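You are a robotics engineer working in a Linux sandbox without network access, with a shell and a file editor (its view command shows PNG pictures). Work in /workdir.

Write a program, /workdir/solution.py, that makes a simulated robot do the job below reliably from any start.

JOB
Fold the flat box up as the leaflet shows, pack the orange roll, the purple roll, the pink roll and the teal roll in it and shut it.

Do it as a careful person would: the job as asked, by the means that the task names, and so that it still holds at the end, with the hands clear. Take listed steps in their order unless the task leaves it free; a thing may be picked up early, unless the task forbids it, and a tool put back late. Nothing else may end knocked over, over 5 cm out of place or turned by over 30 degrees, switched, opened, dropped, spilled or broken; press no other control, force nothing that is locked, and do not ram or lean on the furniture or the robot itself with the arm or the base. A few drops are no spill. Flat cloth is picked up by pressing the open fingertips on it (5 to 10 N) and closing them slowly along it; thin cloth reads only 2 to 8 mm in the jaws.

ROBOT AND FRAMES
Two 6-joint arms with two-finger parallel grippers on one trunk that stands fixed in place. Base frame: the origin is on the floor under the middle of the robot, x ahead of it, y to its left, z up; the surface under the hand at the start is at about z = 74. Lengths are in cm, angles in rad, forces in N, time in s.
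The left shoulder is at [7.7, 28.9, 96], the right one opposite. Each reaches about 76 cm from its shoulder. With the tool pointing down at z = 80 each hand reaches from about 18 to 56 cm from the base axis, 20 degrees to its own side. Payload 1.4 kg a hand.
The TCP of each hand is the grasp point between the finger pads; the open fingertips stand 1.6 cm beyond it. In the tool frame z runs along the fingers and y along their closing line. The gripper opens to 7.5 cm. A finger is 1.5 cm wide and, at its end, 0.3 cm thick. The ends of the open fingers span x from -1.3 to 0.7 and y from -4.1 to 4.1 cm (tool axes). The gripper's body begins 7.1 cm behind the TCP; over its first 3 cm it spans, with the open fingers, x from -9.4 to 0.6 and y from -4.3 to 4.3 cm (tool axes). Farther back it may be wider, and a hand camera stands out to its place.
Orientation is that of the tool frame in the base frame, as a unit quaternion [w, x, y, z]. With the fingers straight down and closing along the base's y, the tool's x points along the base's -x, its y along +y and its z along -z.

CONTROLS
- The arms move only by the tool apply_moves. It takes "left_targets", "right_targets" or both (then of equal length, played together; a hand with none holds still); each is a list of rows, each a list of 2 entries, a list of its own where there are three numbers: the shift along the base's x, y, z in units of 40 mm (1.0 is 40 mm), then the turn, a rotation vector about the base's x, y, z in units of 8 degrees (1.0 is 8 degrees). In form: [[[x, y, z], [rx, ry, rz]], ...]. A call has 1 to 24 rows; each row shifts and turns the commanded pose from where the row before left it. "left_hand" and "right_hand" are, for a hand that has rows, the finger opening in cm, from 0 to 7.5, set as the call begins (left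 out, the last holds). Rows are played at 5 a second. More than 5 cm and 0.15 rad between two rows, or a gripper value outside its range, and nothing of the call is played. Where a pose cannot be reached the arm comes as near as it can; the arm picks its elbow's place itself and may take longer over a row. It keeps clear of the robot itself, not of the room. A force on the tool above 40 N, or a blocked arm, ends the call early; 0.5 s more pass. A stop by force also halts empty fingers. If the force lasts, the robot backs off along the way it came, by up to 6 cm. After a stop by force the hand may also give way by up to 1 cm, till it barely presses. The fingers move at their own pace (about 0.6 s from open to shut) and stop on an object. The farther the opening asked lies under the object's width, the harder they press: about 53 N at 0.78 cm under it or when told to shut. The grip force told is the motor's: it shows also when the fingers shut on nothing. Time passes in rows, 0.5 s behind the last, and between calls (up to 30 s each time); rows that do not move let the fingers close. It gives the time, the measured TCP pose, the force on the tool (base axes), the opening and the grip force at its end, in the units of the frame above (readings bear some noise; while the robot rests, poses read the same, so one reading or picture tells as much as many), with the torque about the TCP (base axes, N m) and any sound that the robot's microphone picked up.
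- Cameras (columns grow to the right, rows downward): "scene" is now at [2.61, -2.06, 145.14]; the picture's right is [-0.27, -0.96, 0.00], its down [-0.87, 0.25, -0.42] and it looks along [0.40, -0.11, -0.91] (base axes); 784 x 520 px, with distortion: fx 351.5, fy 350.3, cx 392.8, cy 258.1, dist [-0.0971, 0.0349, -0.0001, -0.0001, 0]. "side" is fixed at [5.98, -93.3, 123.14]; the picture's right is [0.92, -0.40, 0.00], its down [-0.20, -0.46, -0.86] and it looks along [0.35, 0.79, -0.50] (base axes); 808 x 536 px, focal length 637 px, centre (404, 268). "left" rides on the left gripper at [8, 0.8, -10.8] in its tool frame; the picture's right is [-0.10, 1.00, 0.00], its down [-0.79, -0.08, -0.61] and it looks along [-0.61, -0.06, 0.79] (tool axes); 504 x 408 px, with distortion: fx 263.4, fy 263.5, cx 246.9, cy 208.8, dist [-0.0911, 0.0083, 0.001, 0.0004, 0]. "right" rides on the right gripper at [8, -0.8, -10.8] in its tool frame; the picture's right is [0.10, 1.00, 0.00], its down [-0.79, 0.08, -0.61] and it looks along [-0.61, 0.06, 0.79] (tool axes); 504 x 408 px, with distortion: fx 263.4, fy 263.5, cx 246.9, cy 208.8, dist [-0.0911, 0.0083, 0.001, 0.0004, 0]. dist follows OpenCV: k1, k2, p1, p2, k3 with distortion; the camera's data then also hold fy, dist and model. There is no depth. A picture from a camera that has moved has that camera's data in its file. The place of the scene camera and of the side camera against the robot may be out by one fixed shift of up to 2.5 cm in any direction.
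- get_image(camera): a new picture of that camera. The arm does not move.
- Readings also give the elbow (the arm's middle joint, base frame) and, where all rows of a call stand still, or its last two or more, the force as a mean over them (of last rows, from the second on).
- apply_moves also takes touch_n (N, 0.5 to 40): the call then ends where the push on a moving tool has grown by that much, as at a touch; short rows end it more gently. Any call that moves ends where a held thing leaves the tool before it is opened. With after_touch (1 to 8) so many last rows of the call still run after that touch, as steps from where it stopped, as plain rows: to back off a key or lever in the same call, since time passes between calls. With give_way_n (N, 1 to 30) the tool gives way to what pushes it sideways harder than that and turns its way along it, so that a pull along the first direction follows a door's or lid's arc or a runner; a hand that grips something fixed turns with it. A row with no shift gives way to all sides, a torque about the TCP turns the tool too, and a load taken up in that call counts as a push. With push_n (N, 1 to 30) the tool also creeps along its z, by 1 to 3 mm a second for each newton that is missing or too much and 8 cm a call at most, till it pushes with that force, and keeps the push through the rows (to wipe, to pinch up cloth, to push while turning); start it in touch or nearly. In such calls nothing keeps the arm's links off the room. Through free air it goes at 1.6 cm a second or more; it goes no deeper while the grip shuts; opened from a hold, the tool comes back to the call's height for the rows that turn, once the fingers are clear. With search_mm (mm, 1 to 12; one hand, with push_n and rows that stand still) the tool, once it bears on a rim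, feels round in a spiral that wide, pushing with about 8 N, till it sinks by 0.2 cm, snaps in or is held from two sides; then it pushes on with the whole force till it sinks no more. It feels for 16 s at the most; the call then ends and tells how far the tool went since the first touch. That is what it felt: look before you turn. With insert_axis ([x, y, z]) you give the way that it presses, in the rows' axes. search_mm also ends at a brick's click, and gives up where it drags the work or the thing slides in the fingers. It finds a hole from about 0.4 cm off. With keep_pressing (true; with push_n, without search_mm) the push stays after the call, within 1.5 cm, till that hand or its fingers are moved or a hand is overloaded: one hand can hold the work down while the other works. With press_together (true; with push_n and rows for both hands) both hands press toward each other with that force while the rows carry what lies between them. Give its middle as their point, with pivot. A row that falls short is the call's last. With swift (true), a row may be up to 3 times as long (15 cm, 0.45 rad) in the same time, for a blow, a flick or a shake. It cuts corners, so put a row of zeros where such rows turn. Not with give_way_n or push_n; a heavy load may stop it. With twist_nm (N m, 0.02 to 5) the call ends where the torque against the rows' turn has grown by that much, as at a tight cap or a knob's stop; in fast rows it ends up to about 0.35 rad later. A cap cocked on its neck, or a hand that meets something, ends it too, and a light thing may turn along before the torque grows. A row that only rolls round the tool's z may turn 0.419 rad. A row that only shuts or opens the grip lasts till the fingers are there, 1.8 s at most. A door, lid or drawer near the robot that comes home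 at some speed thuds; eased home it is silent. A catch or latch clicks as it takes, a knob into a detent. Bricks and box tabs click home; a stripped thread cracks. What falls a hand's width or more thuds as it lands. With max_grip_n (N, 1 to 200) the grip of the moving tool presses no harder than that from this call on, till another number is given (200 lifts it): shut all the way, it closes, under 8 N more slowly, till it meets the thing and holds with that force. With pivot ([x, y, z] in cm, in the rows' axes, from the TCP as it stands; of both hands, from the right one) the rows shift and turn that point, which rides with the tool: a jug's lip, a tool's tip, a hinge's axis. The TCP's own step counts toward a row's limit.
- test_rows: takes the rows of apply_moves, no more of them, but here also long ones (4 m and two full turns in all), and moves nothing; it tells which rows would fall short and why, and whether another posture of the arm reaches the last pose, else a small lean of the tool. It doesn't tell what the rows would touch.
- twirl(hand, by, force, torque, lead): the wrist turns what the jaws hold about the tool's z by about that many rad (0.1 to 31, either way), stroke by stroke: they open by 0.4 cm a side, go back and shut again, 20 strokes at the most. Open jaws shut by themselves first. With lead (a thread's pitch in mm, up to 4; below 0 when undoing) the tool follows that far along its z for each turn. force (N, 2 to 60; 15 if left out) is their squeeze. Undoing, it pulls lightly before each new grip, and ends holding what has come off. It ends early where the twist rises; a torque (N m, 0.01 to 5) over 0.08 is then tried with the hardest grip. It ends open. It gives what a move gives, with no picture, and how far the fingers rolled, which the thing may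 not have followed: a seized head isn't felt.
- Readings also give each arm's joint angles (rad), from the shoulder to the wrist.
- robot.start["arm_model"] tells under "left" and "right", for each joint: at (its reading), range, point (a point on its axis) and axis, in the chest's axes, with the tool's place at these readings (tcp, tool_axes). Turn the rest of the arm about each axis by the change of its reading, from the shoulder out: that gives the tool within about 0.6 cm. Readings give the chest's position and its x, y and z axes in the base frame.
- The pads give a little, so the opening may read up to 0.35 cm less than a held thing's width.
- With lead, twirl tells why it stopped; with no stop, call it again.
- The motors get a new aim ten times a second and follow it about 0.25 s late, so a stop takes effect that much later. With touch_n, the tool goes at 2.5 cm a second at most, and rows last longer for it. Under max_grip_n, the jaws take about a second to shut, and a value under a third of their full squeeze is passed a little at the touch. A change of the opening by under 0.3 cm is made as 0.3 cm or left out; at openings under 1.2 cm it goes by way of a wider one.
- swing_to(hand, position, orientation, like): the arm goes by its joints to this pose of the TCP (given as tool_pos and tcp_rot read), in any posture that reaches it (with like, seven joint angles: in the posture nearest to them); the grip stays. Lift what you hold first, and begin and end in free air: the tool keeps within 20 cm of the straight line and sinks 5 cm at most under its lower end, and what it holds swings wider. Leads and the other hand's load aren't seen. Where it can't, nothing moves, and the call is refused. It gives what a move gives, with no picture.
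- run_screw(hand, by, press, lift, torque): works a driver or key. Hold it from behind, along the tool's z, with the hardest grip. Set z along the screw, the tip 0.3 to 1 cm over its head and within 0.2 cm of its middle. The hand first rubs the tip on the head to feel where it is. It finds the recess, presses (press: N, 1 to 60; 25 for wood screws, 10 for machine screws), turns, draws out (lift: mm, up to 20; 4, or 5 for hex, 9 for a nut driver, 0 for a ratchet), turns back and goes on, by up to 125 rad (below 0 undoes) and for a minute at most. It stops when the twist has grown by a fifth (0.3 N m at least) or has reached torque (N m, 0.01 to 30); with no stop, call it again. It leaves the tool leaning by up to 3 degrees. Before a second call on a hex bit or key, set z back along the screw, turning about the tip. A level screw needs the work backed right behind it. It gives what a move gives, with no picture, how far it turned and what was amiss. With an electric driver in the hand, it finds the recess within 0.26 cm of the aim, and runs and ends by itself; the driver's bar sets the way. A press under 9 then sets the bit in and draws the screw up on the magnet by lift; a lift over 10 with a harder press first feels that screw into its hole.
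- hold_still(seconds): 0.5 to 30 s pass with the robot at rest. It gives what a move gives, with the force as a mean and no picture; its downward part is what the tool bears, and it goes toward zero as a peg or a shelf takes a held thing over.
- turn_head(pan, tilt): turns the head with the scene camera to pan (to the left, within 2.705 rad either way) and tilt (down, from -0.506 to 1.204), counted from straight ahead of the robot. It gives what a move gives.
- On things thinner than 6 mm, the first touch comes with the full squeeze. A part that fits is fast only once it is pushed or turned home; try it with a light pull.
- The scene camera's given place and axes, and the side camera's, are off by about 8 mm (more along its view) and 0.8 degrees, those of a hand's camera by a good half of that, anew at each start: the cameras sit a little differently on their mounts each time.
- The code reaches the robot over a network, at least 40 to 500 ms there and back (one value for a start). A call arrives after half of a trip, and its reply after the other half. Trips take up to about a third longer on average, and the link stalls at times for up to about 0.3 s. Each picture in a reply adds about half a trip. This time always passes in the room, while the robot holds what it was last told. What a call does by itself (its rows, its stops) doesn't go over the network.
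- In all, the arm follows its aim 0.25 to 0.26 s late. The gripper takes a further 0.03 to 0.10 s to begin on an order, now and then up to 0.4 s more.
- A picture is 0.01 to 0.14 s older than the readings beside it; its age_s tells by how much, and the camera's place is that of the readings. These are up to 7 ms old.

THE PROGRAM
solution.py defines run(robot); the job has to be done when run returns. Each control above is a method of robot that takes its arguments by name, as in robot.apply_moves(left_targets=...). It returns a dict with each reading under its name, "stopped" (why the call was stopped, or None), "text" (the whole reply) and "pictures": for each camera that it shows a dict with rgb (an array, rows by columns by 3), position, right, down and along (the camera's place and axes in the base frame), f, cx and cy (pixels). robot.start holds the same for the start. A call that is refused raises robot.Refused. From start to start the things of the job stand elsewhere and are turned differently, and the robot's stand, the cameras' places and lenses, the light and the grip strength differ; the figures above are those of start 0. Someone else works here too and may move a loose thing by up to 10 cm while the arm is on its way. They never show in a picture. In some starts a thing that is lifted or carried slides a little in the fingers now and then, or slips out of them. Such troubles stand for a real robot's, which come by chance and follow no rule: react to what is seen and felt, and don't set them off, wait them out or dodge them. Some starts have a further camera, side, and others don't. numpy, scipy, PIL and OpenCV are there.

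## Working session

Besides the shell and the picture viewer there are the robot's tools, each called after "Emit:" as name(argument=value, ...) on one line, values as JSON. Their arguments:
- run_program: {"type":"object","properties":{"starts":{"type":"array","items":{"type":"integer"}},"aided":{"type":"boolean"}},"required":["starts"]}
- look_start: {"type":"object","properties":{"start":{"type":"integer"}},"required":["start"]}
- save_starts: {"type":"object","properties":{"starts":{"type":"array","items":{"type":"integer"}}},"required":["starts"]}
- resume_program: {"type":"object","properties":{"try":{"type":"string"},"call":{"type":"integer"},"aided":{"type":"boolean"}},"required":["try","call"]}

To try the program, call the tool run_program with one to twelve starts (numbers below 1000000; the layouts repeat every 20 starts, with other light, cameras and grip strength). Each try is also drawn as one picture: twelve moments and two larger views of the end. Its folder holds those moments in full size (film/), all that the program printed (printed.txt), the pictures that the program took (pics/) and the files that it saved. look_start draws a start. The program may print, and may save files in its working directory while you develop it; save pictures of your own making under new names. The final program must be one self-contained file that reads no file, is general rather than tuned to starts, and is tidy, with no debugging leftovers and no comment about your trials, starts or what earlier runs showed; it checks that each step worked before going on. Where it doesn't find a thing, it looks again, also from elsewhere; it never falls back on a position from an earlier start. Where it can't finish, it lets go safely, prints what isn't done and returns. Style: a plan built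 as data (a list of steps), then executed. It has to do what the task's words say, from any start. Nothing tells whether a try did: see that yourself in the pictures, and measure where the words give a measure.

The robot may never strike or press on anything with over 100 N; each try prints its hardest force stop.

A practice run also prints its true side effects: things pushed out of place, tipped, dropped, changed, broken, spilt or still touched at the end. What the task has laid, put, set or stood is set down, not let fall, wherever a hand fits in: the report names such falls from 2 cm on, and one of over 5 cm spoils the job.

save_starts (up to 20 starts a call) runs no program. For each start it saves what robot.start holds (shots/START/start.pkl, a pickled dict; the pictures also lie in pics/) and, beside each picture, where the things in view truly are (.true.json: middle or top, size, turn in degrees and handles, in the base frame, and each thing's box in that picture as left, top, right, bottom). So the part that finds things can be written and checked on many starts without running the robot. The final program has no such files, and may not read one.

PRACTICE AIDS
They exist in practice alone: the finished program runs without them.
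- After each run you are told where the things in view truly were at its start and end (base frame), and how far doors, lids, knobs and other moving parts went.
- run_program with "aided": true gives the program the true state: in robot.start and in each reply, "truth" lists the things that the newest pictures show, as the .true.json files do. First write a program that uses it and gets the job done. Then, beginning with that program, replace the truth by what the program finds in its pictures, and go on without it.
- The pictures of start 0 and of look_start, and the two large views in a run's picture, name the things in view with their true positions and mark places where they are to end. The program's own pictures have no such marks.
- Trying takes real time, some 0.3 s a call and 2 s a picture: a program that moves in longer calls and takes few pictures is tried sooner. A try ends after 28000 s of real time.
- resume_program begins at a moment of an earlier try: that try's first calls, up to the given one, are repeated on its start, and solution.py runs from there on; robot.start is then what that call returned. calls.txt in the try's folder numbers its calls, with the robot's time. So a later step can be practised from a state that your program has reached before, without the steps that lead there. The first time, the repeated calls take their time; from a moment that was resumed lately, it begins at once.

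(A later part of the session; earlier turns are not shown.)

```bash
cd /workdir && cat src/c_robot.py
```

```text
# ---------------------------------------------------------------- moving the arms

STIFFNESS = vec(8000, 8000, 8000, 1000, 1000, 1000)        # of the motors, N cm / rad
FLEX = vec(2, 2, 3, 10, 10, 10) * 1e-5                     # of what the motors do not read, rad / N cm
STICTION = vec(.005, -.003, .016, .0115, .014, .012)       # how far friction lets a joint trail, rad
STICTION_BY_REACH = vec(0, .00065, 0, 0, 0, 0)             # more of it for each cm that the wrist is out
MOST_GIVE, MOST_LEAD = .42, 12                              # an arm that trails by much more counts as blocked, rad and cm
SAG = vec(0, .0025, .005, 0, 0, 0)
PLATFORM = vec(-40, -42, 79), vec(16.6, 42, 86)             # corners of the plate that carries the arms
LEFTMOST = 48                                              # the arms keep to the right of this
TRAY_REACH, TRAY_TOP = 6.4, TABLE + 1.2                    # how far the tray may reach round each roll on it
SURE_TABLE = 25                                            # the table's edge may be hidden; it is nearer than this
PARKED = {"left": vec(.2, -.3, .4, .9, 0, 0), "right": vec(-1, -.3, .4, .9, 0, 0)}
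ERRORS = {"left": slice(3, 9), "right": slice(9, 15), "scene": slice(15, 21)}


class Stopped(Failed):
    """The robot ended a move early."""


def wrench(force, lever=(0, 0, 0)):
    """A force that acts at lever from the TCP."""
    return np.r_[force, np.cross(lever, force)]


def block_distance(points, low, high):
    return np.linalg.norm(np.maximum(np.maximum(low - points, points - high), 0), axis=-1)


def cylinder_distance(points, middle, radius, top):
    out = np.linalg.norm(points[..., :2] - middle, axis=-1) - radius
    return np.hypot(np.maximum(out, 0), np.maximum(points[..., 2] - top, 0))


def leaflet_distance(points, foot, facing):
    offsets = points - foot
    beyond = [offsets @ (cos(30) * facing + sin(30) * UP), np.abs(offsets @ np.cross(UP, facing)) - 23, offsets[..., 2] - 32]
    return np.linalg.norm(np.maximum(beyond, 0), axis=0)


class Arm(Linkage):
    """One arm. Its true joints are the read ones plus an offset that the hand camera measures."""

    def __init__(self, name, start):
        points = np.array(start["arm_model"][name]["point"]) @ np.array(start["chest axes"]) + start["chest position"]
        super().__init__(vec(*points[0, :2], points[1, 2]))
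        self.name = name
        self.offset = np.zeros(6)
        self.mounts = []
        self.unsure = False
        self.read(start)
        self.accept()
        (p, R), view = self.reading, View(start["pictures"][name])
        self.camera = R.T @ (view.eye - p), R.T @ view.R
        self.first_view = view

    def read(self, reply):
        w, *xyz = reply[self.name + "_tcp_rot"]
        self.reading = vec(*reply[self.name + "_tool_pos"]), Rotation.from_quat([*xyz, w]).as_matrix()
        self.felt = vec(*reply[self.name + "_force"], *np.multiply(reply[self.name + "_torque"], 100))
        self.opening = reply[self.name + "_opening"]
        self.squeeze = reply[self.name + "_finger_force"]

    def accept(self):
        """Take the measured pose as the commanded one, as the robot does after a stop."""
        self.told = self.reading
        self.aim = self.joints(*self.reading)
        self.slack, self.trim, self.load = np.zeros((3, 6))

    @property
    def q(self):
        q = self.joints(*self.reading) + self.offset
        torque = self.jacobian(q).T @ self.felt
        friction = 1.15 * self.stiction(q) * STIFFNESS
        return q + FLEX * (torque - np.clip(torque, -friction, friction))

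    @property
    def now(self):
        return self.pose(self.q)

    @property
    def goal(self):
        return self.aim + self.offset

    def lens(self, pose):
        """The hand camera as it would be with the open hand at a pose."""
        lens = copy.copy(self.first_view)
        lens.eye, lens.R = pose[0] + pose[1] @ self.camera[0], pose[1] @ self.camera[1]
        lens.balls = [part[:-4] for part in self.balls(self.joints(*pose), WIDE)]
        return lens

    def pinches(self):
        return .08 < self.opening < .9

    def stiction(self, q):
        return STICTION + STICTION_BY_REACH * max(np.linalg.norm((self.frames(q)[0][4] - self.base)[:2]), 8)

    def margin(self, q, spare=STRETCHED):
        """How far joints are from their limits; negative where they cannot be reached."""
        q = q - self.offset
        return np.minimum(q - LOWEST - spare, HIGHEST - q).min(-1)

    def raised(self, q, by):
        """Joints that have the hand higher up, its fingers swung outward where the reach asks for it."""
        p, R = self.pose(q)
        options = [self.joints(p + UP * by, turn(np.cross(p - self.base, UP) / 45, lean) @ R) for lean in (0, 6, 15, 30, 50)]
        return next((o for o in options if self.margin(o) > .02), q)

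    def give(self, q, load):
        """How far the joints yield to a load that the hand exerts."""
        places, axes, p, _ = self.frames(q)
        return (np.cross(axes, p[..., None, :] - places) @ load[:3] + axes @ load[3:]) * (1 / STIFFNESS + FLEX)

    def lead(self, q, load):
        """How far the hand has to be sent beyond its place to exert a load."""
        return np.linalg.norm(self.jacobian(q)[:3] @ self.give(q, load))

    def command(self, q, load):
        """The pose to command so that the arm, for all its friction, gets to joints q and exerts load there."""
        aim = q - self.offset
        self.slack = np.clip(self.slack + 400 * (aim - self.aim), -1, 1)
        self.aim, self.load = aim, load
        lead = self.give(q, load) + self.slack * self.stiction(q)
        lead /= max(1, np.abs(lead).max() / MOST_GIVE, np.linalg.norm(self.jacobian(q)[:3] @ lead) / MOST_LEAD)
        ahead = aim + lead - SAG + self.trim
        self.told = self.pose(np.clip(ahead, LOWEST + .004, HIGHEST - .004))
        return self.told


class Robot:
    """The two arms, and what is known of the things round them."""

    def __init__(self, api):
        self.api = api
        self.arms = {name: Arm(name, api.start) for name in HANDS}
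        self.box = None
        self.found_at = 0
        self.leaflet = None
        self.bracing = None
        self.carrying = None
        self.rolls = {}
        self.tray = []
        self.packed = set()
        self.clicks = 0
        self.scene_error = np.zeros(6)
        self.doubt = np.diag(np.r_[np.zeros(15), 1.5, 1.5, 1.5, .012, .012, .012] ** 2)
        for name, arm in self.arms.items():
            J = arm.jacobian(arm.q)[:3]
            self.doubt[ERRORS[name], ERRORS[name]] = np.linalg.inv(np.diag(np.radians([1.5, 3, 3, 4, 2.5, 2.5]) ** -2) + J.T @ J)

    def take(self, reply):
        for arm in self.arms.values():
            arm.read(reply)
        self.clicks += str(reply.get("heard")).count("click")
        return reply

    def play(self, paths, grips=None, loads=None, squeeze=None, wait=0, again=2):
        """Play joint paths, one row a point. A hand's load grows to the given one over the first rows."""
        count = max(map(len, paths.values())) + wait
        poses = {}
        for name, path in paths.items():
            arm = self.arms[name]
            if arm.margin(np.array(path), 0).min() < -.05:
                raise Failed(f"the {name} arm cannot reach there")
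        for name, path in paths.items():
            arm = self.arms[name]
            before, after = arm.load, (loads or {}).get(name, np.zeros(6))
            shares = np.minimum(1, np.arange(1, count + 1) / min(4, count))[:, None]
            ramp = after if np.ndim(after) == 2 else before + (after - before) * shares
            poses[name] = [arm.told] + [arm.command(path[min(i, len(path) - 1)], ramp[min(i, len(ramp) - 1)])
                                        for i in range(count)]
        rows = {name: [] for name in paths}
        for i in range(count):
            steps = {name: (p[i + 1][0] - p[i][0], rotation_vector(p[i + 1][1] @ p[i][1].T)) for name, p in poses.items()}
            parts = 1 + int(max(max(np.linalg.norm(a) / 4.5, np.linalg.norm(b) / .14) for a, b in steps.values()))
            for name, (a, b) in steps.items():
                rows[name] += [[list(a / 4 / parts), list(np.degrees(b) / 8 / parts)]] * parts
        options = {name + "_hand": float(np.clip(width, 0, 7.5)) for name, width in (grips or {}).items()}
        if squeeze:
            options["max_grip_n"] = squeeze
        beyond = max(np.linalg.norm(arm.told[0] - arm.pose(arm.aim)[0]) for arm in map(self.arms.get, paths))
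        size = 24 if beyond < 7.5 else 2
        for i in range(0, max(map(len, rows.values())), size):
            reply = self.take(self.api.apply_moves(**{n + "_targets": r[i:i + size] for n, r in rows.items()}, **options))
            options = {}
            trouble = reply["stopped"] or next((f"{k}: {v}" for k, v in reply.items() if "out of reach" in k), None)
            if trouble:
                break
        else:
            return reply
        jolt = "force on the tool" in trouble and all(np.linalg.norm(self.arms[name].felt[:3]) < 12 for name in paths)
        self.recover(trouble, bool(reply["stopped"]), paths)
        if not again or not (jolt or "left the tool" in trouble):
            raise Stopped(trouble)
        rest = {name: path[np.abs(np.array(path) - self.arms[name].q).sum(1).argmin():] for name, path in paths.items()}
        return self.play(rest, grips, loads, squeeze, wait, again - 1)

    def recover(self, trouble, both, paths):
        """Take up the commands again after a stop, and with them the press of a hand that held the box."""
        holder = self.bracing if both and self.bracing and self.bracing.name not in paths else None
        hold = holder and (holder.goal, holder.load)
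        for name, arm in self.arms.items():
            if both or name in paths or name in trouble:
                arm.accept()
                arm.unsure |= "reach" in trouble
        for share in (.5, 1) if holder else ():
            self.play({holder.name: [hold[0]]}, loads={holder.name: share * hold[1]}, wait=2)

    def move(self, arm, *poses, step=1.5, swing=5, grip=None, load=None, **options):
        """Move one hand through poses on straight lines, by step cm or swing degrees a row at most."""
        path, last = [], arm.pose(arm.goal)
        for pose in poses or [last]:
            angle = np.degrees(np.linalg.norm(rotation_vector(pose[1] @ last[1].T)))
            count = max(1, int(np.ceil(max(np.linalg.norm(pose[0] - last[0]) / step, angle / swing))))
            path += [arm.joints(*between(last, pose, (i + 1) / count)) for i in range(count)]
            last = pose
        return self.play({arm.name: path}, None if grip is None else {arm.name: grip},
                         None if load is None else {arm.name: load}, **options)

    def settle(self, arm, within=.12, tries=4, most=.03):
        """Trim the command until the hand is where it was sent."""
        for _ in range(tries):
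            error = arm.goal - arm.q
            effects = arm.jacobian(arm.q, arm.now[0] + TIP * arm.now[1][:, 2]) * error * vec(1, 1, 1, 8, 8, 8)[:, None]
            if np.linalg.norm(effects.sum(1)) < within:
                return
            wrong = np.linalg.norm(effects, axis=0) > within / 2
            arm.trim = np.clip(arm.trim + error * (wrong & (arm.slack * np.sign(error) > .9)), -most, most)
            arm.slack = np.where(wrong, np.sign(error), arm.slack)
            self.move(arm, load=arm.load, wait=1)

    def land(self, arm, pose, gap=.6):
        """Lower the hand in short steps until it touches; how much higher than pose it does."""
        self.move(arm, lifted(pose, gap), step=.5, wait=1)
        for height in np.arange(gap, -2.5, -.3):
            p, R = arm.now
            above = (p - pose[0] + TIP * (R - pose[1])[:, 2])[2]
            if arm.felt[2] > 5.5 or above > height + .85:
                return above
            self.move(arm, lifted(pose, height - .3), wait=1)
        raise Failed("the fingers found nothing to stand on")

    def rise(self, arm, by=5):
        self.play({arm.name: [arm.raised(arm.goal, height) for height in np.linspace(0, by, int(by) + 1)[1:]]})

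    def other(self, arm):
        return self.arms["left" if arm.name == "right" else "right"]

    def clearance(self, arm, q, opening, box=None, touching=(), other=True, press=0, graze=1):
        """How far the arm stays from everything at joints q. The fingers may be on the panels named in touching."""
        centres, radii = arm.balls(q, opening)
        soft = centres[..., 2:] - TABLE
        if box or self.box:
            soft = np.concatenate([soft, (box or self.box).distances(centres)], -1)
        if touching:
            soft[..., :2 * len(FINGER_BALLS), :] += np.where(np.isin(["base"] + NAMES, ["base", *touching]), np.inf, graze)
        soft = soft.min(-1)
        as_told = arm.balls(q - arm.offset + arm.give(q, wrench(-1.2 * press * UP)), opening)[0]
        gaps = [soft, block_distance(centres, *PLATFORM) - .5, block_distance(as_told, *PLATFORM) - .5]
        own = np.linalg.norm(centres[..., None, :] - centres[..., None, UPPER_BALLS, :], axis=-1).min(-1) - 6.5
        own[..., UPPER_BALLS.start:UPPER_BALLS.stop + 7] = np.inf
        gaps += [own, LEFTMOST - centres[..., 1]]
        if self.leaflet:
            gaps.append(leaflet_distance(centres, *self.leaflet))
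        if "rolls" not in touching:
            gaps += [cylinder_distance(centres, place, TRAY_REACH - .8, TRAY_TOP) for place in self.tray]
        for place in self.rolls.values():
            gaps.append(cylinder_distance(centres, place, ROLL_RADIUS + .8 * ("rolls" not in touching), ROLL_FLOOR + ROLL_HEIGHT))
            gaps[-1][..., :2 * len(FINGER_BALLS)] += np.inf if "rolls" in touching else 0
        if other is not False:
            partner = self.other(arm)
            joints, width = (partner.goal[None], partner.opening) if other is True else (other, WIDE)
            places, sizes = partner.balls(joints, width)
            places, sizes = places.reshape(-1, 3), np.tile(sizes, len(places))
            squares = (centres ** 2).sum(-1)[..., None] + (places ** 2).sum(-1) - 2 * centres @ places.T
            gaps.append((np.sqrt(np.maximum(squares, 0)) - sizes).min(-1) - 2.7)
        return (np.min(gaps, 0) - radii).min(-1)

    def travel(self, arm, pose, grip=None):
        """Go to a pose through free air, round whatever is in the way."""
        start, end = arm.goal, arm.joints(*pose)
        if arm.margin(end, 0) < -.03:
            raise Failed(f"the {arm.name} arm cannot reach there")
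        width = max(arm.opening, grip or 0)

        def line(*stops):
            return np.concatenate([np.linspace(a, b, 2 + int(np.abs((b - a) * vec(55, 45, 40, 30, 28, 22)).max() / 2.5))[1:]
                                   for a, b in zip(stops, stops[1:])])

        raised = arm.raised
        ends = self.clearance(arm, np.array([start, end]), width)
        routes = [()] + [(raised(start, a), raised(end, b)) for a, b in ((4, 4), (9, 9), (3, 14), (14, 3), (18, 18))]
        random = np.random.default_rng(0)
        for _ in range(150):
            via = np.clip(raised((start + end) / 2, 8) + random.normal(0, .4, 6), LOWEST + .1, HIGHEST - .1)
            routes.append((raised(start, random.uniform(0, 14)), via, raised(end, random.uniform(0, 14))))
        best = -np.inf, None
        for route in routes:
            path = line(start, *route, end)
            steps = np.arange(1, len(path) + 1)
            wanted = np.minimum(2.5, np.minimum(ends[0] - .2 + .2 * steps, ends[1] - .4 + .2 * steps[::-1]))
            spare = (self.clearance(arm, path, width) - wanted).min()
            best = max(best, (spare, path), key=lambda pair: pair[0])
            if spare >= 0:
                break
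        if best[0] < -1.5:
            raise Failed(f"no free way for the {arm.name} hand")
        arm.trim = np.zeros(6)
        self.play({arm.name: best[1]}, None if grip is None else {arm.name: grip}, wait=2)
        if arm.unsure:
            *xyz, w = Rotation.from_matrix(arm.told[1]).as_quat()
            self.take(self.api.swing_to(hand=arm.name, position=list(arm.told[0]), orientation=[w, *xyz]))
            arm.unsure = False

    def park(self, arm):
        self.travel(arm, arm.pose(PARKED[arm.name]), WIDE)

    def make_way(self, arm, poses):
        """Park the other hand if it is near any of these poses."""
        partner = self.other(arm)
        q = arm.joints(np.array([p for p, _ in poses]), np.array([R for _, R in poses]))
        centres = [each.balls(joints, WIDE)[0].reshape(-1, 3) for each, joints in ((arm, q), (partner, partner.goal))]
        if np.linalg.norm(centres[0][:, None] - centres[1], axis=-1).min() < 18:
            self.park(partner)

    # ------------------------------------------------------------ looking

    def view(self, camera):
        """A new picture. A hand camera's pose is corrected by all that is known of its arm."""
        view = View(self.api.get_image(camera=camera)["pictures"][camera])
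        if camera in self.arms:
            arm = self.arms[camera]
            place, axes = arm.camera
            arm.reading = placed(view.eye, view.R @ axes.T, place)
            if len(arm.mounts) < 5 and (arm.opening > 5 or not arm.mounts):
                arm.mounts.append(mount_shift(view, arm.reading, arm.opening))
            p, R = arm.now
            view.eye, view.R = p + R @ (place + np.median(arm.mounts, 0)), R @ axes
        else:
            view.shift(self.scene_error)
        balls = [[part[:-4 if name == camera else None] for part in arm.balls(arm.q, arm.opening)]
                 for name, arm in self.arms.items()]
        view.balls = np.vstack([b[0] for b in balls]), np.concatenate([b[1] for b in balls]) + .1
        return view

    def look(self, camera, ranges=None, slid=.6, guesses=None, view=None):
        """Measure the box with a camera, and with it that camera's own errors. Returns the view, placed against the box.

        ranges gives for each crease in doubt the span that its angle may lie in, slid is how far the box may have moved,
        and guesses are boxes to choose from.
        """
        view, ranges, arm = view or self.view(camera), ranges or {}, self.arms.get(camera)
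        tries = []
        for box in guesses or [self.box]:
            link = np.zeros((6, 21))
            link[:, :3] = -np.array([[*X, 0, 0, 0], [*Y, 0, 0, 0], np.radians([*np.cross(UP, view.eye - box.origin), *UP])]).T
            link[:, ERRORS[camera]] = arm.jacobian(arm.q, view.eye) if arm else np.eye(6)
            loose = {name: 3.0 for name in NAMES[1:] if arm and box.angles[name] and name not in ranges}
            for far in (slid, 2.5 + slid):
                doubt = self.doubt + np.diag(np.r_[far, far, 3 * far, np.zeros(18)] ** 2)
                prior = link @ doubt @ link.T + np.diag(vec(.15, .15, .15, .007, .007, .007) ** 2)
                fit = best_fit(view, box, prior, loose, ranges)
                tries.append((fit.score - 8 * (far > slid), box, link, fit, doubt, prior))
                if fit.agree > .8 * fit.count:
                    break
        _, box, link, fit, doubt, prior = max(tries, key=lambda each: each[0])
        looked(self, camera, fit, tries)
        if not fit.good:
            raise Failed("the box is not seen where it should be")
        gain = doubt @ link.T @ np.linalg.inv(prior)
        change = gain @ fit.change
        self.doubt = doubt - gain @ (prior - fit.spread) @ gain.T
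        for name, each in self.arms.items():
            each.offset = each.offset + change[ERRORS[name]]
        self.scene_error = self.scene_error + change[ERRORS["scene"]]
        self.box = Box(box.place + change[:3], {**box.angles, **{name: fit.box.angles[name] for name in ranges}})
        fit.view.eye, fit.view.R = carried((fit.view.eye, fit.view.R), box, self.box, "base")
        return fit.view
```

```bash
cd /workdir && cat src/e_roll.py src/d_fold.py
```

```text
# ---------------------------------------------------------------- folding a panel off the table

SLIDES = 62              # above this slant between a panel and a pad, its edge slides
PRESS, INWARD = 22, 3    # how the thumb bears on the card, N
OVERTURNING = vec(-5, -17)      # the same, while it pushes a steep panel over
PINCHED = 14             # from this angle on, an edge is high enough to be pinched
CREASE_YIELD = 1.25      # N cm for each cm of crease
CREASE_LENGTH = {name: 3.5 if "ear" in name else 15 if "wing" in name else 14.4 if name == "flap" else 16 for name in NAMES}
WIDTH = {"far side": 3.92, "near side": 3.92, "front wall": 3.89, "wall top": .68, "inner wall": 3.71,
         "back wall": 3.92, "lid": 16.27, "flap": 3.1, "far wing": 3.1, "near wing": 3.1}


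def springs_back_to(angle):
    return np.maximum(.6 * (angle - 13), 0)


def crease_torque(name, angle, rest):
    return CREASE_YIELD * CREASE_LENGTH[name] * np.clip((angle - rest) / (15 + rest / 1.5), -1, 1)


def heading(degrees):
    return vec(cos(degrees), sin(degrees))


def cross(a, b):
    return a[0] * b[1] - a[1] * b[0]


class Section:
    """A hand in a cut across a chain of panels. Points are (out, up) from the first crease, which lies on the table."""

    def __init__(self, robot, arm, chain, along, lean, flip):
        self.robot, self.arm, self.chain = robot, arm, chain
        self.along, self.lean, self.flip = along, lean, flip
        self.widths = np.array([WIDTH[name] for name in chain])
        self.aim()

    def aim(self):
        middle, self.axis = self.robot.box.crease(self.chain[0])
        self.axis = unit(self.axis * [1, 1, 0])
        self.middle, self.out = middle + self.axis * self.along, np.cross(UP, self.axis)
        self.rests = np.array([self.robot.box.angles[name] for name in self.chain])

    def point(self, out, up):
        return self.middle + self.out * out + UP * up

    def pose(self, point, roll, side=0, back=0):
        """The hand with its fingertips' line through point, which lies side cm outward of the jaws' middle."""
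        R = tool(self.out, roll, self.lean, self.flip)
        corner = .55 * np.sign(self.lean * self.flip)
        return placed(self.point(*(point + back * heading(roll + 90))), R, (corner, self.flip * side, TIP))

    def thumbed(self, roll, opening, thumb, back=0):
        return self.pose(thumb, roll, -opening / 2, back)

    def bear(self, roll, opening, thumb, force, twist=0, **options):
        """Roll the hand about the thumb, which exerts a force on the card."""
        goal = self.thumbed(roll, opening, thumb)
        self.robot.move(self.arm, goal, load=self.load(goal, thumb, force, twist), **options)

    def load(self, pose, point, force, twist=0):
        """A force (out, up) at a point, and a torque that folds."""
        return wrench(self.out * force[0] + UP * force[1], self.point(*point) - pose[0]) + np.r_[0, 0, 0, self.axis * twist]

    def bent(self, total):
        """The creases' angles with the last panel at this angle: they share alike until the first one yields."""
        shares = np.full(len(self.chain), min((total - self.rests.sum()) / len(self.chain), 14.0))
        return self.rests + np.r_[total - self.rests.sum() - shares[1:].sum(), shares[1:]]

    def left_by(self, total):
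        """The angles that the creases keep once the last panel has been at this angle."""
        return np.maximum(self.rests, springs_back_to(self.bent(total)))

    def corners(self, angles):
        slopes = np.cumsum(angles)
        return np.cumsum(np.c_[np.r_[0, self.widths * cos(slopes)], np.r_[0, self.widths * sin(slopes)]], 0)

    def edge(self, angles):
        """The outer rim of the last panel's edge."""
        return self.corners(angles)[-1] + HALF * heading(sum(angles) - 90)

    def total_at(self, height):
        """The last panel's angle when its edge is at this height."""
        totals = np.arange(0, 91, 5.)
        return np.interp(height, [self.edge(self.bent(total))[1] for total in totals], totals)

    def grip(self, total, inset, depth, steepest=90):
        """The roll, the opening and the thumb's place that hold the panel at an angle; None if there are none.

        The thumb stands inset from the crease. The edge sticks depth up the other pad until the panel slants
        enough to let it slide.
        """
        roll, way, deep = 0, heading(total), np.interp(total, (115, 140), (.38, .28)) * self.widths.sum()

        def roll_for(depth):
            roll = np.degrees(np.arctan2(*edge[::-1]) - np.arcsin(min(1, depth / np.linalg.norm(edge))))
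            return roll if total - roll < 90 else np.degrees(np.arctan2(*(edge - depth * way)[::-1]))

        for _ in range(2):
            thumb = vec(-inset, HALF + .28 * sin(np.clip(roll, 0, steepest)))
            edge = self.edge(self.bent(total)) - thumb
            roll = roll_for(np.interp(total - roll_for(depth), (SLIDES, SLIDES + 25), (depth, deep)))
        locked, roll = roll > steepest > total - SLIDES, min(roll, steepest)
        opening = edge @ heading(roll) if total - roll < 90 else cross(edge, way) / sin(total - roll)
        return None if locked or opening < 1.3 or edge @ heading(roll) < .45 else (roll, opening, thumb)

    def pinch(self, angles, roll, depth, back=0):
        """With the edge depth up the outer pad and the inner fingertip on the panel: the pose and the opening."""
        slant = min(sum(angles) - roll, 90)
        opening = (depth * cos(slant) + 2 * HALF) / sin(slant)
        return self.pose(self.edge(angles), roll, opening / 2, back - depth), opening

    def bending(self, pose, angles, press):
        """The load that bends the creases while it keeps the first one on the table."""
        return self.load(pose, (0, 0), (0, -press), crease_torque(self.chain[0], angles[0], self.rests[0]))

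    def room(self, poses, opening, press=5, also=()):
        """For each pose how well the arm takes it; negative if it does not."""
        q = joints_of(self.arm, poses)
        touching = [PANELS[self.chain[0]][0]] + family(self.chain[0]) + list(also)
        room = np.minimum(self.arm.margin(q) * 10 - .5, 3 * (self.middle[0] - SURE_TABLE))
        reached = room > 0
        if reached.any():
            room[reached] = np.minimum(room[reached], self.robot.clearance(self.arm, q[reached], opening, None, touching, False, press) - .3)
        return room


def sections(robot, chain, leans=range(-30, 31, 10)):
    return [Section(robot, arm, chain, along, lean, flip)
            for arm in robot.arms.values() for along in (0, -1.5, 1.5, -3, 3) for lean in leans for flip in (1, -1)]


def first_grip(cut):
    """How far behind the crease the thumb can stand, and how far up the other pad the edge then lies."""
    width, rest = cut.widths.sum(), cut.rests.sum()
    share, opening = (.38, WIDE - .5) if rest < 50 else (.6, 6.6)
    depth = np.clip(cut.edge(cut.rests)[1], 0, share * width)
    return next(d for d in np.arange(width + 1.5, 0, -.05) if cut.grip(rest, d, depth)[1] < opening), depth


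def over_thumb(cut, roll, opening, thumb, height):
    """The hand above its place; at a raised panel it keeps further out, so that the outer finger clears the edge."""
    return lifted(cut.thumbed(roll, opening, thumb + vec(min(cut.edge(cut.rests)[1] / 2, 1, -thumb[0] / 3), 0)), height)


def plan_thumb(robot, chain):
    """The hand and its place that fold a chain best. A panel that lies nearly flat only rises with an upright hand."""
    flat = sum(robot.box.angles[name] for name in chain) < 9
    cuts = sections(robot, chain, (0,) if flat else (0, -10, 10, -20, 20))
    inset, depth = first_grip(cuts[0])
    first, opening, thumb = cuts[0].grip(cuts[0].rests.sum(), inset, depth)
    rolls = np.r_[first, np.arange(38, first, -5.)[::-1]]

    def rate(cut):
        poses = [over_thumb(cut, first, opening, thumb, 7)] + [cut.thumbed(roll, opening, thumb) for roll in rolls]
        rooms = np.minimum.accumulate(cut.room(poses, WIDE, PRESS))[1:]
        cut.steepest, room = rolls[rooms > 0].max(initial=0), rooms[rolls >= 20][0]
        if room <= 0:
            return 0
        if cut.rests.sum() < 40:
            strain = max(cut.arm.lead(cut.arm.joints(*poses[1]), wrench(-PRESS * UP)) - 8.3, 0)
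        else:
            rolled = cut.thumbed(min(27, cut.steepest), opening, thumb)
            strain = max(cut.arm.lead(cut.arm.joints(*rolled), cut.load(rolled, thumb, OVERTURNING)) - 10, 0) / 2
        return max(.05, min(room, 1.5) / 4 + cut.steepest / 45 - abs(cut.lean) / 150 - abs(cut.along) / 70 - strain / 3)

    return best_of(cuts, rate)


def plant_thumb(robot, chain, press=PRESS, inset=np.inf):
    """Press one finger on the card, at most inset behind a crease, with the other on the table at the panel's edge."""
    cut = planned(robot, plan_thumb, chain)
    arm, (farthest, depth) = cut.arm, first_grip(cut)
    inset = min(inset, farthest)
    roll, opening, thumb = cut.grip(cut.rests.sum(), inset, depth)
    roll, wide = roll - 1, min(opening + .6, WIDE)
    note("thumb", chain, arm.name, cut.along, cut.lean, cut.flip, cut.steepest, f"rest {cut.rests.sum():.0f} inset {inset:.1f} depth {depth:.1f}")
    robot.make_way(arm, [over_thumb(cut, roll, wide, thumb, 7), cut.thumbed(cut.steepest, opening, thumb)])
    robot.travel(arm, over_thumb(cut, roll, wide, thumb, 7), WIDE)
    robot.look(arm.name)
    cut.aim()
    if depth > 1:
        robot.move(arm, over_thumb(cut, roll, wide, thumb, 4.5), step=1, wait=1)
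        robot.settle(arm, .35, 2)
    robot.move(arm, over_thumb(cut, roll, wide, thumb, 1.4), lifted(cut.thumbed(roll, wide, thumb), 1.2), step=1, grip=wide, wait=1)
    robot.settle(arm, .25)
    cut.middle += UP * robot.land(arm, cut.thumbed(roll, wide, thumb))
    cut.bear(roll, opening, thumb, (0, -2), grip=opening - .2, squeeze=20, wait=3)
    for share in (.5, 1):
        cut.bear(roll, opening, thumb, share * vec(-INWARD, -press), wait=3)
    return cut, inset, depth


def lift_thumb(robot, cut, inset, roll, reached, opening):
    for press in (.5 * PRESS, 1):
        cut.bear(np.clip(roll, 8, 25), opening, vec(-inset, 2 * HALF), (0, -press), swing=7, grip=opening, squeeze=20, wait=2)
    robot.rise(cut.arm)
    robot.box = robot.box.folded(dict(zip(cut.chain, cut.left_by(reached))))


def fold(robot, chain, squeeze, inset):
    """With the thumb planted, the other finger carries a panel's edge up by friction, until one of them slips."""
    press, squash = max(PRESS, squeeze + 3), .012 * squeeze
    cut, inset, depth = plant_thumb(robot, chain, press, inset)
    arm, reached = cut.arm, cut.rests.sum()
    roll, opening, thumb = cut.grip(reached, inset, depth)
    robot.move(arm, load=arm.load, grip=opening - 2.5, squeeze=squeeze, wait=4)
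    T0(cut, roll, squeeze)
    inset += np.clip(arm.opening + squash - opening, -.8, .3)
    for total in np.arange(reached + 7, 85, 7):
        grip = cut.grip(total, max(inset, .1), depth, cut.steepest)
        if not grip or cut.left_by(reached).sum() > PINCHED + 5:
            break
        roll, opening, thumb = grip
        try:
            cut.bear(roll, opening, thumb, (-INWARD, -press if roll < 10 else -PRESS), 25, swing=4.5)
        except Stopped:
            break
        slipped = max(opening - squash - arm.opening, 0) / cos(roll)
        T1(cut, roll, total, slipped)
        if arm.squeeze < 1.2 or slipped > 1:
            break
        reached = max(reached, min(total, cut.total_at(2 * HALF + arm.opening * sin(roll))))
        inset -= slipped
        cut.middle -= cut.out * slipped
    if cut.rests.sum() >= 2:       # a raised edge always gains a little
        reached = max(reached, next(total for total in range(90) if cut.left_by(total).sum() > cut.rests.sum() + 1.4))
    lift_thumb(robot, cut, inset, roll, reached, arm.opening + .6)
    T2(cut, reached)


def flatten(robot, chain, most):
    """Push a steep panel over to the angle most: with the thumb planted, the other fingertip pushes its face."""
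    cut, inset, depth = plant_thumb(robot, chain, -OVERTURNING[1])
    arm, reached, roll = cut.arm, cut.rests.sum(), 0
    for total in np.linspace(reached, most, 9)[1:]:
        grip = cut.grip(total, inset, depth, cut.steepest)
        if not grip:
            break
        roll, opening, thumb = grip
        try:
            force = np.interp(total, (115, 140), (-2, OVERTURNING[0])), OVERTURNING[1]
            twist = np.interp(total, (125, 150), (10, -15))
            cut.bear(roll, opening, thumb, force, twist, swing=4.5, grip=opening - .25, squeeze=20, wait=1)
        except Stopped:
            break
        trace(f"total {total:.0f} roll {roll:.0f} opening {opening:.2f} wider {arm.opening + .25 - opening:.2f} inset {inset:.2f}")
        reached = total
    lift_thumb(robot, cut, inset, roll, reached, WIDE)
    return arm


def take_edge(robot, cut, roll, depth, closed, press):
    """Straddle a raised edge and shut the jaws on it, while the panel rises to the angles closed."""
    arm = cut.arm
    robot.travel(arm, cut.pinch(cut.rests, roll, depth, depth + 5)[0], 6)
    robot.look(arm.name)
    cut.aim()
    pose, opening = cut.pinch(cut.rests, roll, depth)
    robot.move(arm, cut.pinch(cut.rests, roll, depth, depth + 1)[0], step=1, grip=opening + 1.2, wait=1)
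    robot.settle(arm, .25)
    if cut.edge(cut.rests)[1] - depth * cos(roll) < .4:
        cut.middle += UP * robot.land(arm, pose)
    else:
        robot.move(arm, pose, step=.4, wait=2)
    for share in (1 / 3, 2 / 3, 1):
        cut.middle += UP * .1
        angles = cut.rests + (closed - cut.rests) * share
        pose, opening = cut.pinch(angles, roll, depth)
        robot.move(arm, pose, load=cut.bending(pose, angles, press), grip=opening * (opening > 1.2), squeeze=200, step=.6, wait=2)
    if not arm.pinches():
        robot.box = robot.box.folded(dict.fromkeys(cut.chain, 2 / len(cut.chain)))
        raise Failed(f"the fingers missed the {cut.chain[-1]}")


def steer(robot, cut, start, end, depth, press, wait=0):
    """Bend a pinched panel's chain from one set of angles toward another, as far as the arm reaches. Returns the angles reached."""
    def pose(angles):
        return cut.pinch(angles, sum(angles) - 90, depth)[0]

    count = max(1, int(np.ceil(max(np.abs(np.cumsum(end - start)).max() / 20, np.linalg.norm(cut.edge(end) - cut.edge(start)) / 5))))
    stages = [angles for angles in np.linspace(start, end, 4 * count + 1)[1:] if cut.arm.margin(cut.arm.joints(*pose(angles)), 0) > 0]
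    for i in range(0, len(stages), 4):
        start = stages[i:i + 4][-1]
        robot.move(cut.arm, *map(pose, stages[i:i + 4]), swing=9, step=3, load=cut.bending(pose(start), start, press),
                   wait=wait * (i + 4 >= len(stages)))
        cut.rests = np.maximum(cut.rests, springs_back_to(start))
    return start


def pinch_depth(cut, roll):
    """How far up the outer pad a raised edge can be taken."""
    return min(2.2, (cut.edge(cut.rests)[1] + HALF) / cos(roll), (cut.widths[-1] - .6) * sin(cut.rests.sum() - roll))


def plan_curl(robot, chain):
    rolls = np.arange(-25, 76, 5.)

    def rate(cut):
        turning = cut.room([cut.pinch(cut.bent(90 + roll), roll, 2)[0] for roll in rolls], 1)
        entering = cut.room([cut.pinch(cut.rests, roll, pinch_depth(cut, roll), back)[0] for roll in rolls[:6] for back in (0, 6)], 6)
        starts = np.flatnonzero(np.minimum(turning[:6], entering.reshape(-1, 2).min(1)) > 0)
        if not len(starts):
            return 0
        first = starts[np.abs(rolls[starts] - np.clip(cut.rests.sum() - 40, -25, 0)).argmin()]
        cut.rolls = rolls[first], rolls[first + np.argmax(np.r_[turning[first:], -1] < 0) - 1]
        return (cut.rolls[1] - .4 * max(cut.rolls[0] - cut.rests.sum() + 40, 0) - abs(cut.lean) / 6 - abs(cut.along) / 3) / 35

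    return best_of(sections(robot, chain), rate)


def curl(robot, chain):
    """Pinch a raised panel and turn it over, so that it springs back to a steep angle."""
    cut = planned(robot, plan_curl, chain)
    arm, (first, last), press = cut.arm, cut.rolls, 5
    depth = pinch_depth(cut, first)
    note("curl", chain, arm.name, cut.along, cut.lean, cut.flip, first, last, round(depth, 1))
    closed, over = cut.bent(90 + first), cut.bent(90 + last)
    robot.make_way(arm, [cut.pinch(cut.bent(90 + roll), roll, depth, back)[0] for roll in (first, last / 2, last) for back in (0, 7)])
    take_edge(robot, cut, first, depth, closed, press)
    over = steer(robot, cut, closed, over, depth, press, wait=2)
    eased = steer(robot, cut, over, cut.bent(max(cut.rests.sum(), 90 + first)), depth, 1, wait=1)
    robot.move(arm, grip=3, wait=3)
    robot.move(arm, cut.pinch(eased, sum(eased) - 90, depth, depth + 4)[0], step=1.2, grip=4)
    robot.box = robot.box.folded(dict(zip(chain, cut.rests)))
    return arm


# ---------------------------------------------------------------- placing a hand

def tool(line, roll=0, lean=0, flip=1):
    """Fingers down and closing along the level way line. roll lifts the finger on that side,
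    lean swings the fingers to the left of line, and flip = -1 puts the camera on the other side."""
    y = line * flip
    return turn(np.cross(line, UP), roll) @ turn(line, lean) @ np.c_[np.cross(UP, y), y, -UP]


def placed(point, R, tip=(0, 0, TIP)):
    """The pose that brings a point of the tool to a point in the room."""
    return point - R @ np.asarray(tip, float), R


def lifted(pose, by):
    return pose[0] + UP * by, pose[1]


def carried(pose, before, after, name):
    """Where a pose gets to that rides on a panel."""
    k = NAMES.index(name)
    Q = after.turns[k] @ before.turns[k].T
    return after.shifts[k] + (pose[0] - before.shifts[k]) @ Q.T, Q @ pose[1]


def joints_of(arm, poses):
    return arm.joints(np.array([p for p, _ in poses]), np.array([R for _, R in poses]))


def merit(robot, arm, poses, opening=WIDE, **options):
    """How well the arm takes all these poses: negative if one is out of reach or not clear."""
    q = joints_of(arm, poses)
    margin = arm.margin(q).min()
    if margin < 0 or np.abs(np.diff(q[:, 5])).max(initial=0) > 2.5:
        return margin - 9
    return min(margin * 10 - .4, robot.clearance(arm, q, opening, **{"touching": NAMES, **options}).min())


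def best_of(options, rate):
    """The highest rating, and the option that has it. Plans are rated so that 1 is good and 0 is impossible."""
    return max(((rate(option), option) for option in options), key=lambda pair: pair[0], default=(0, None))
```

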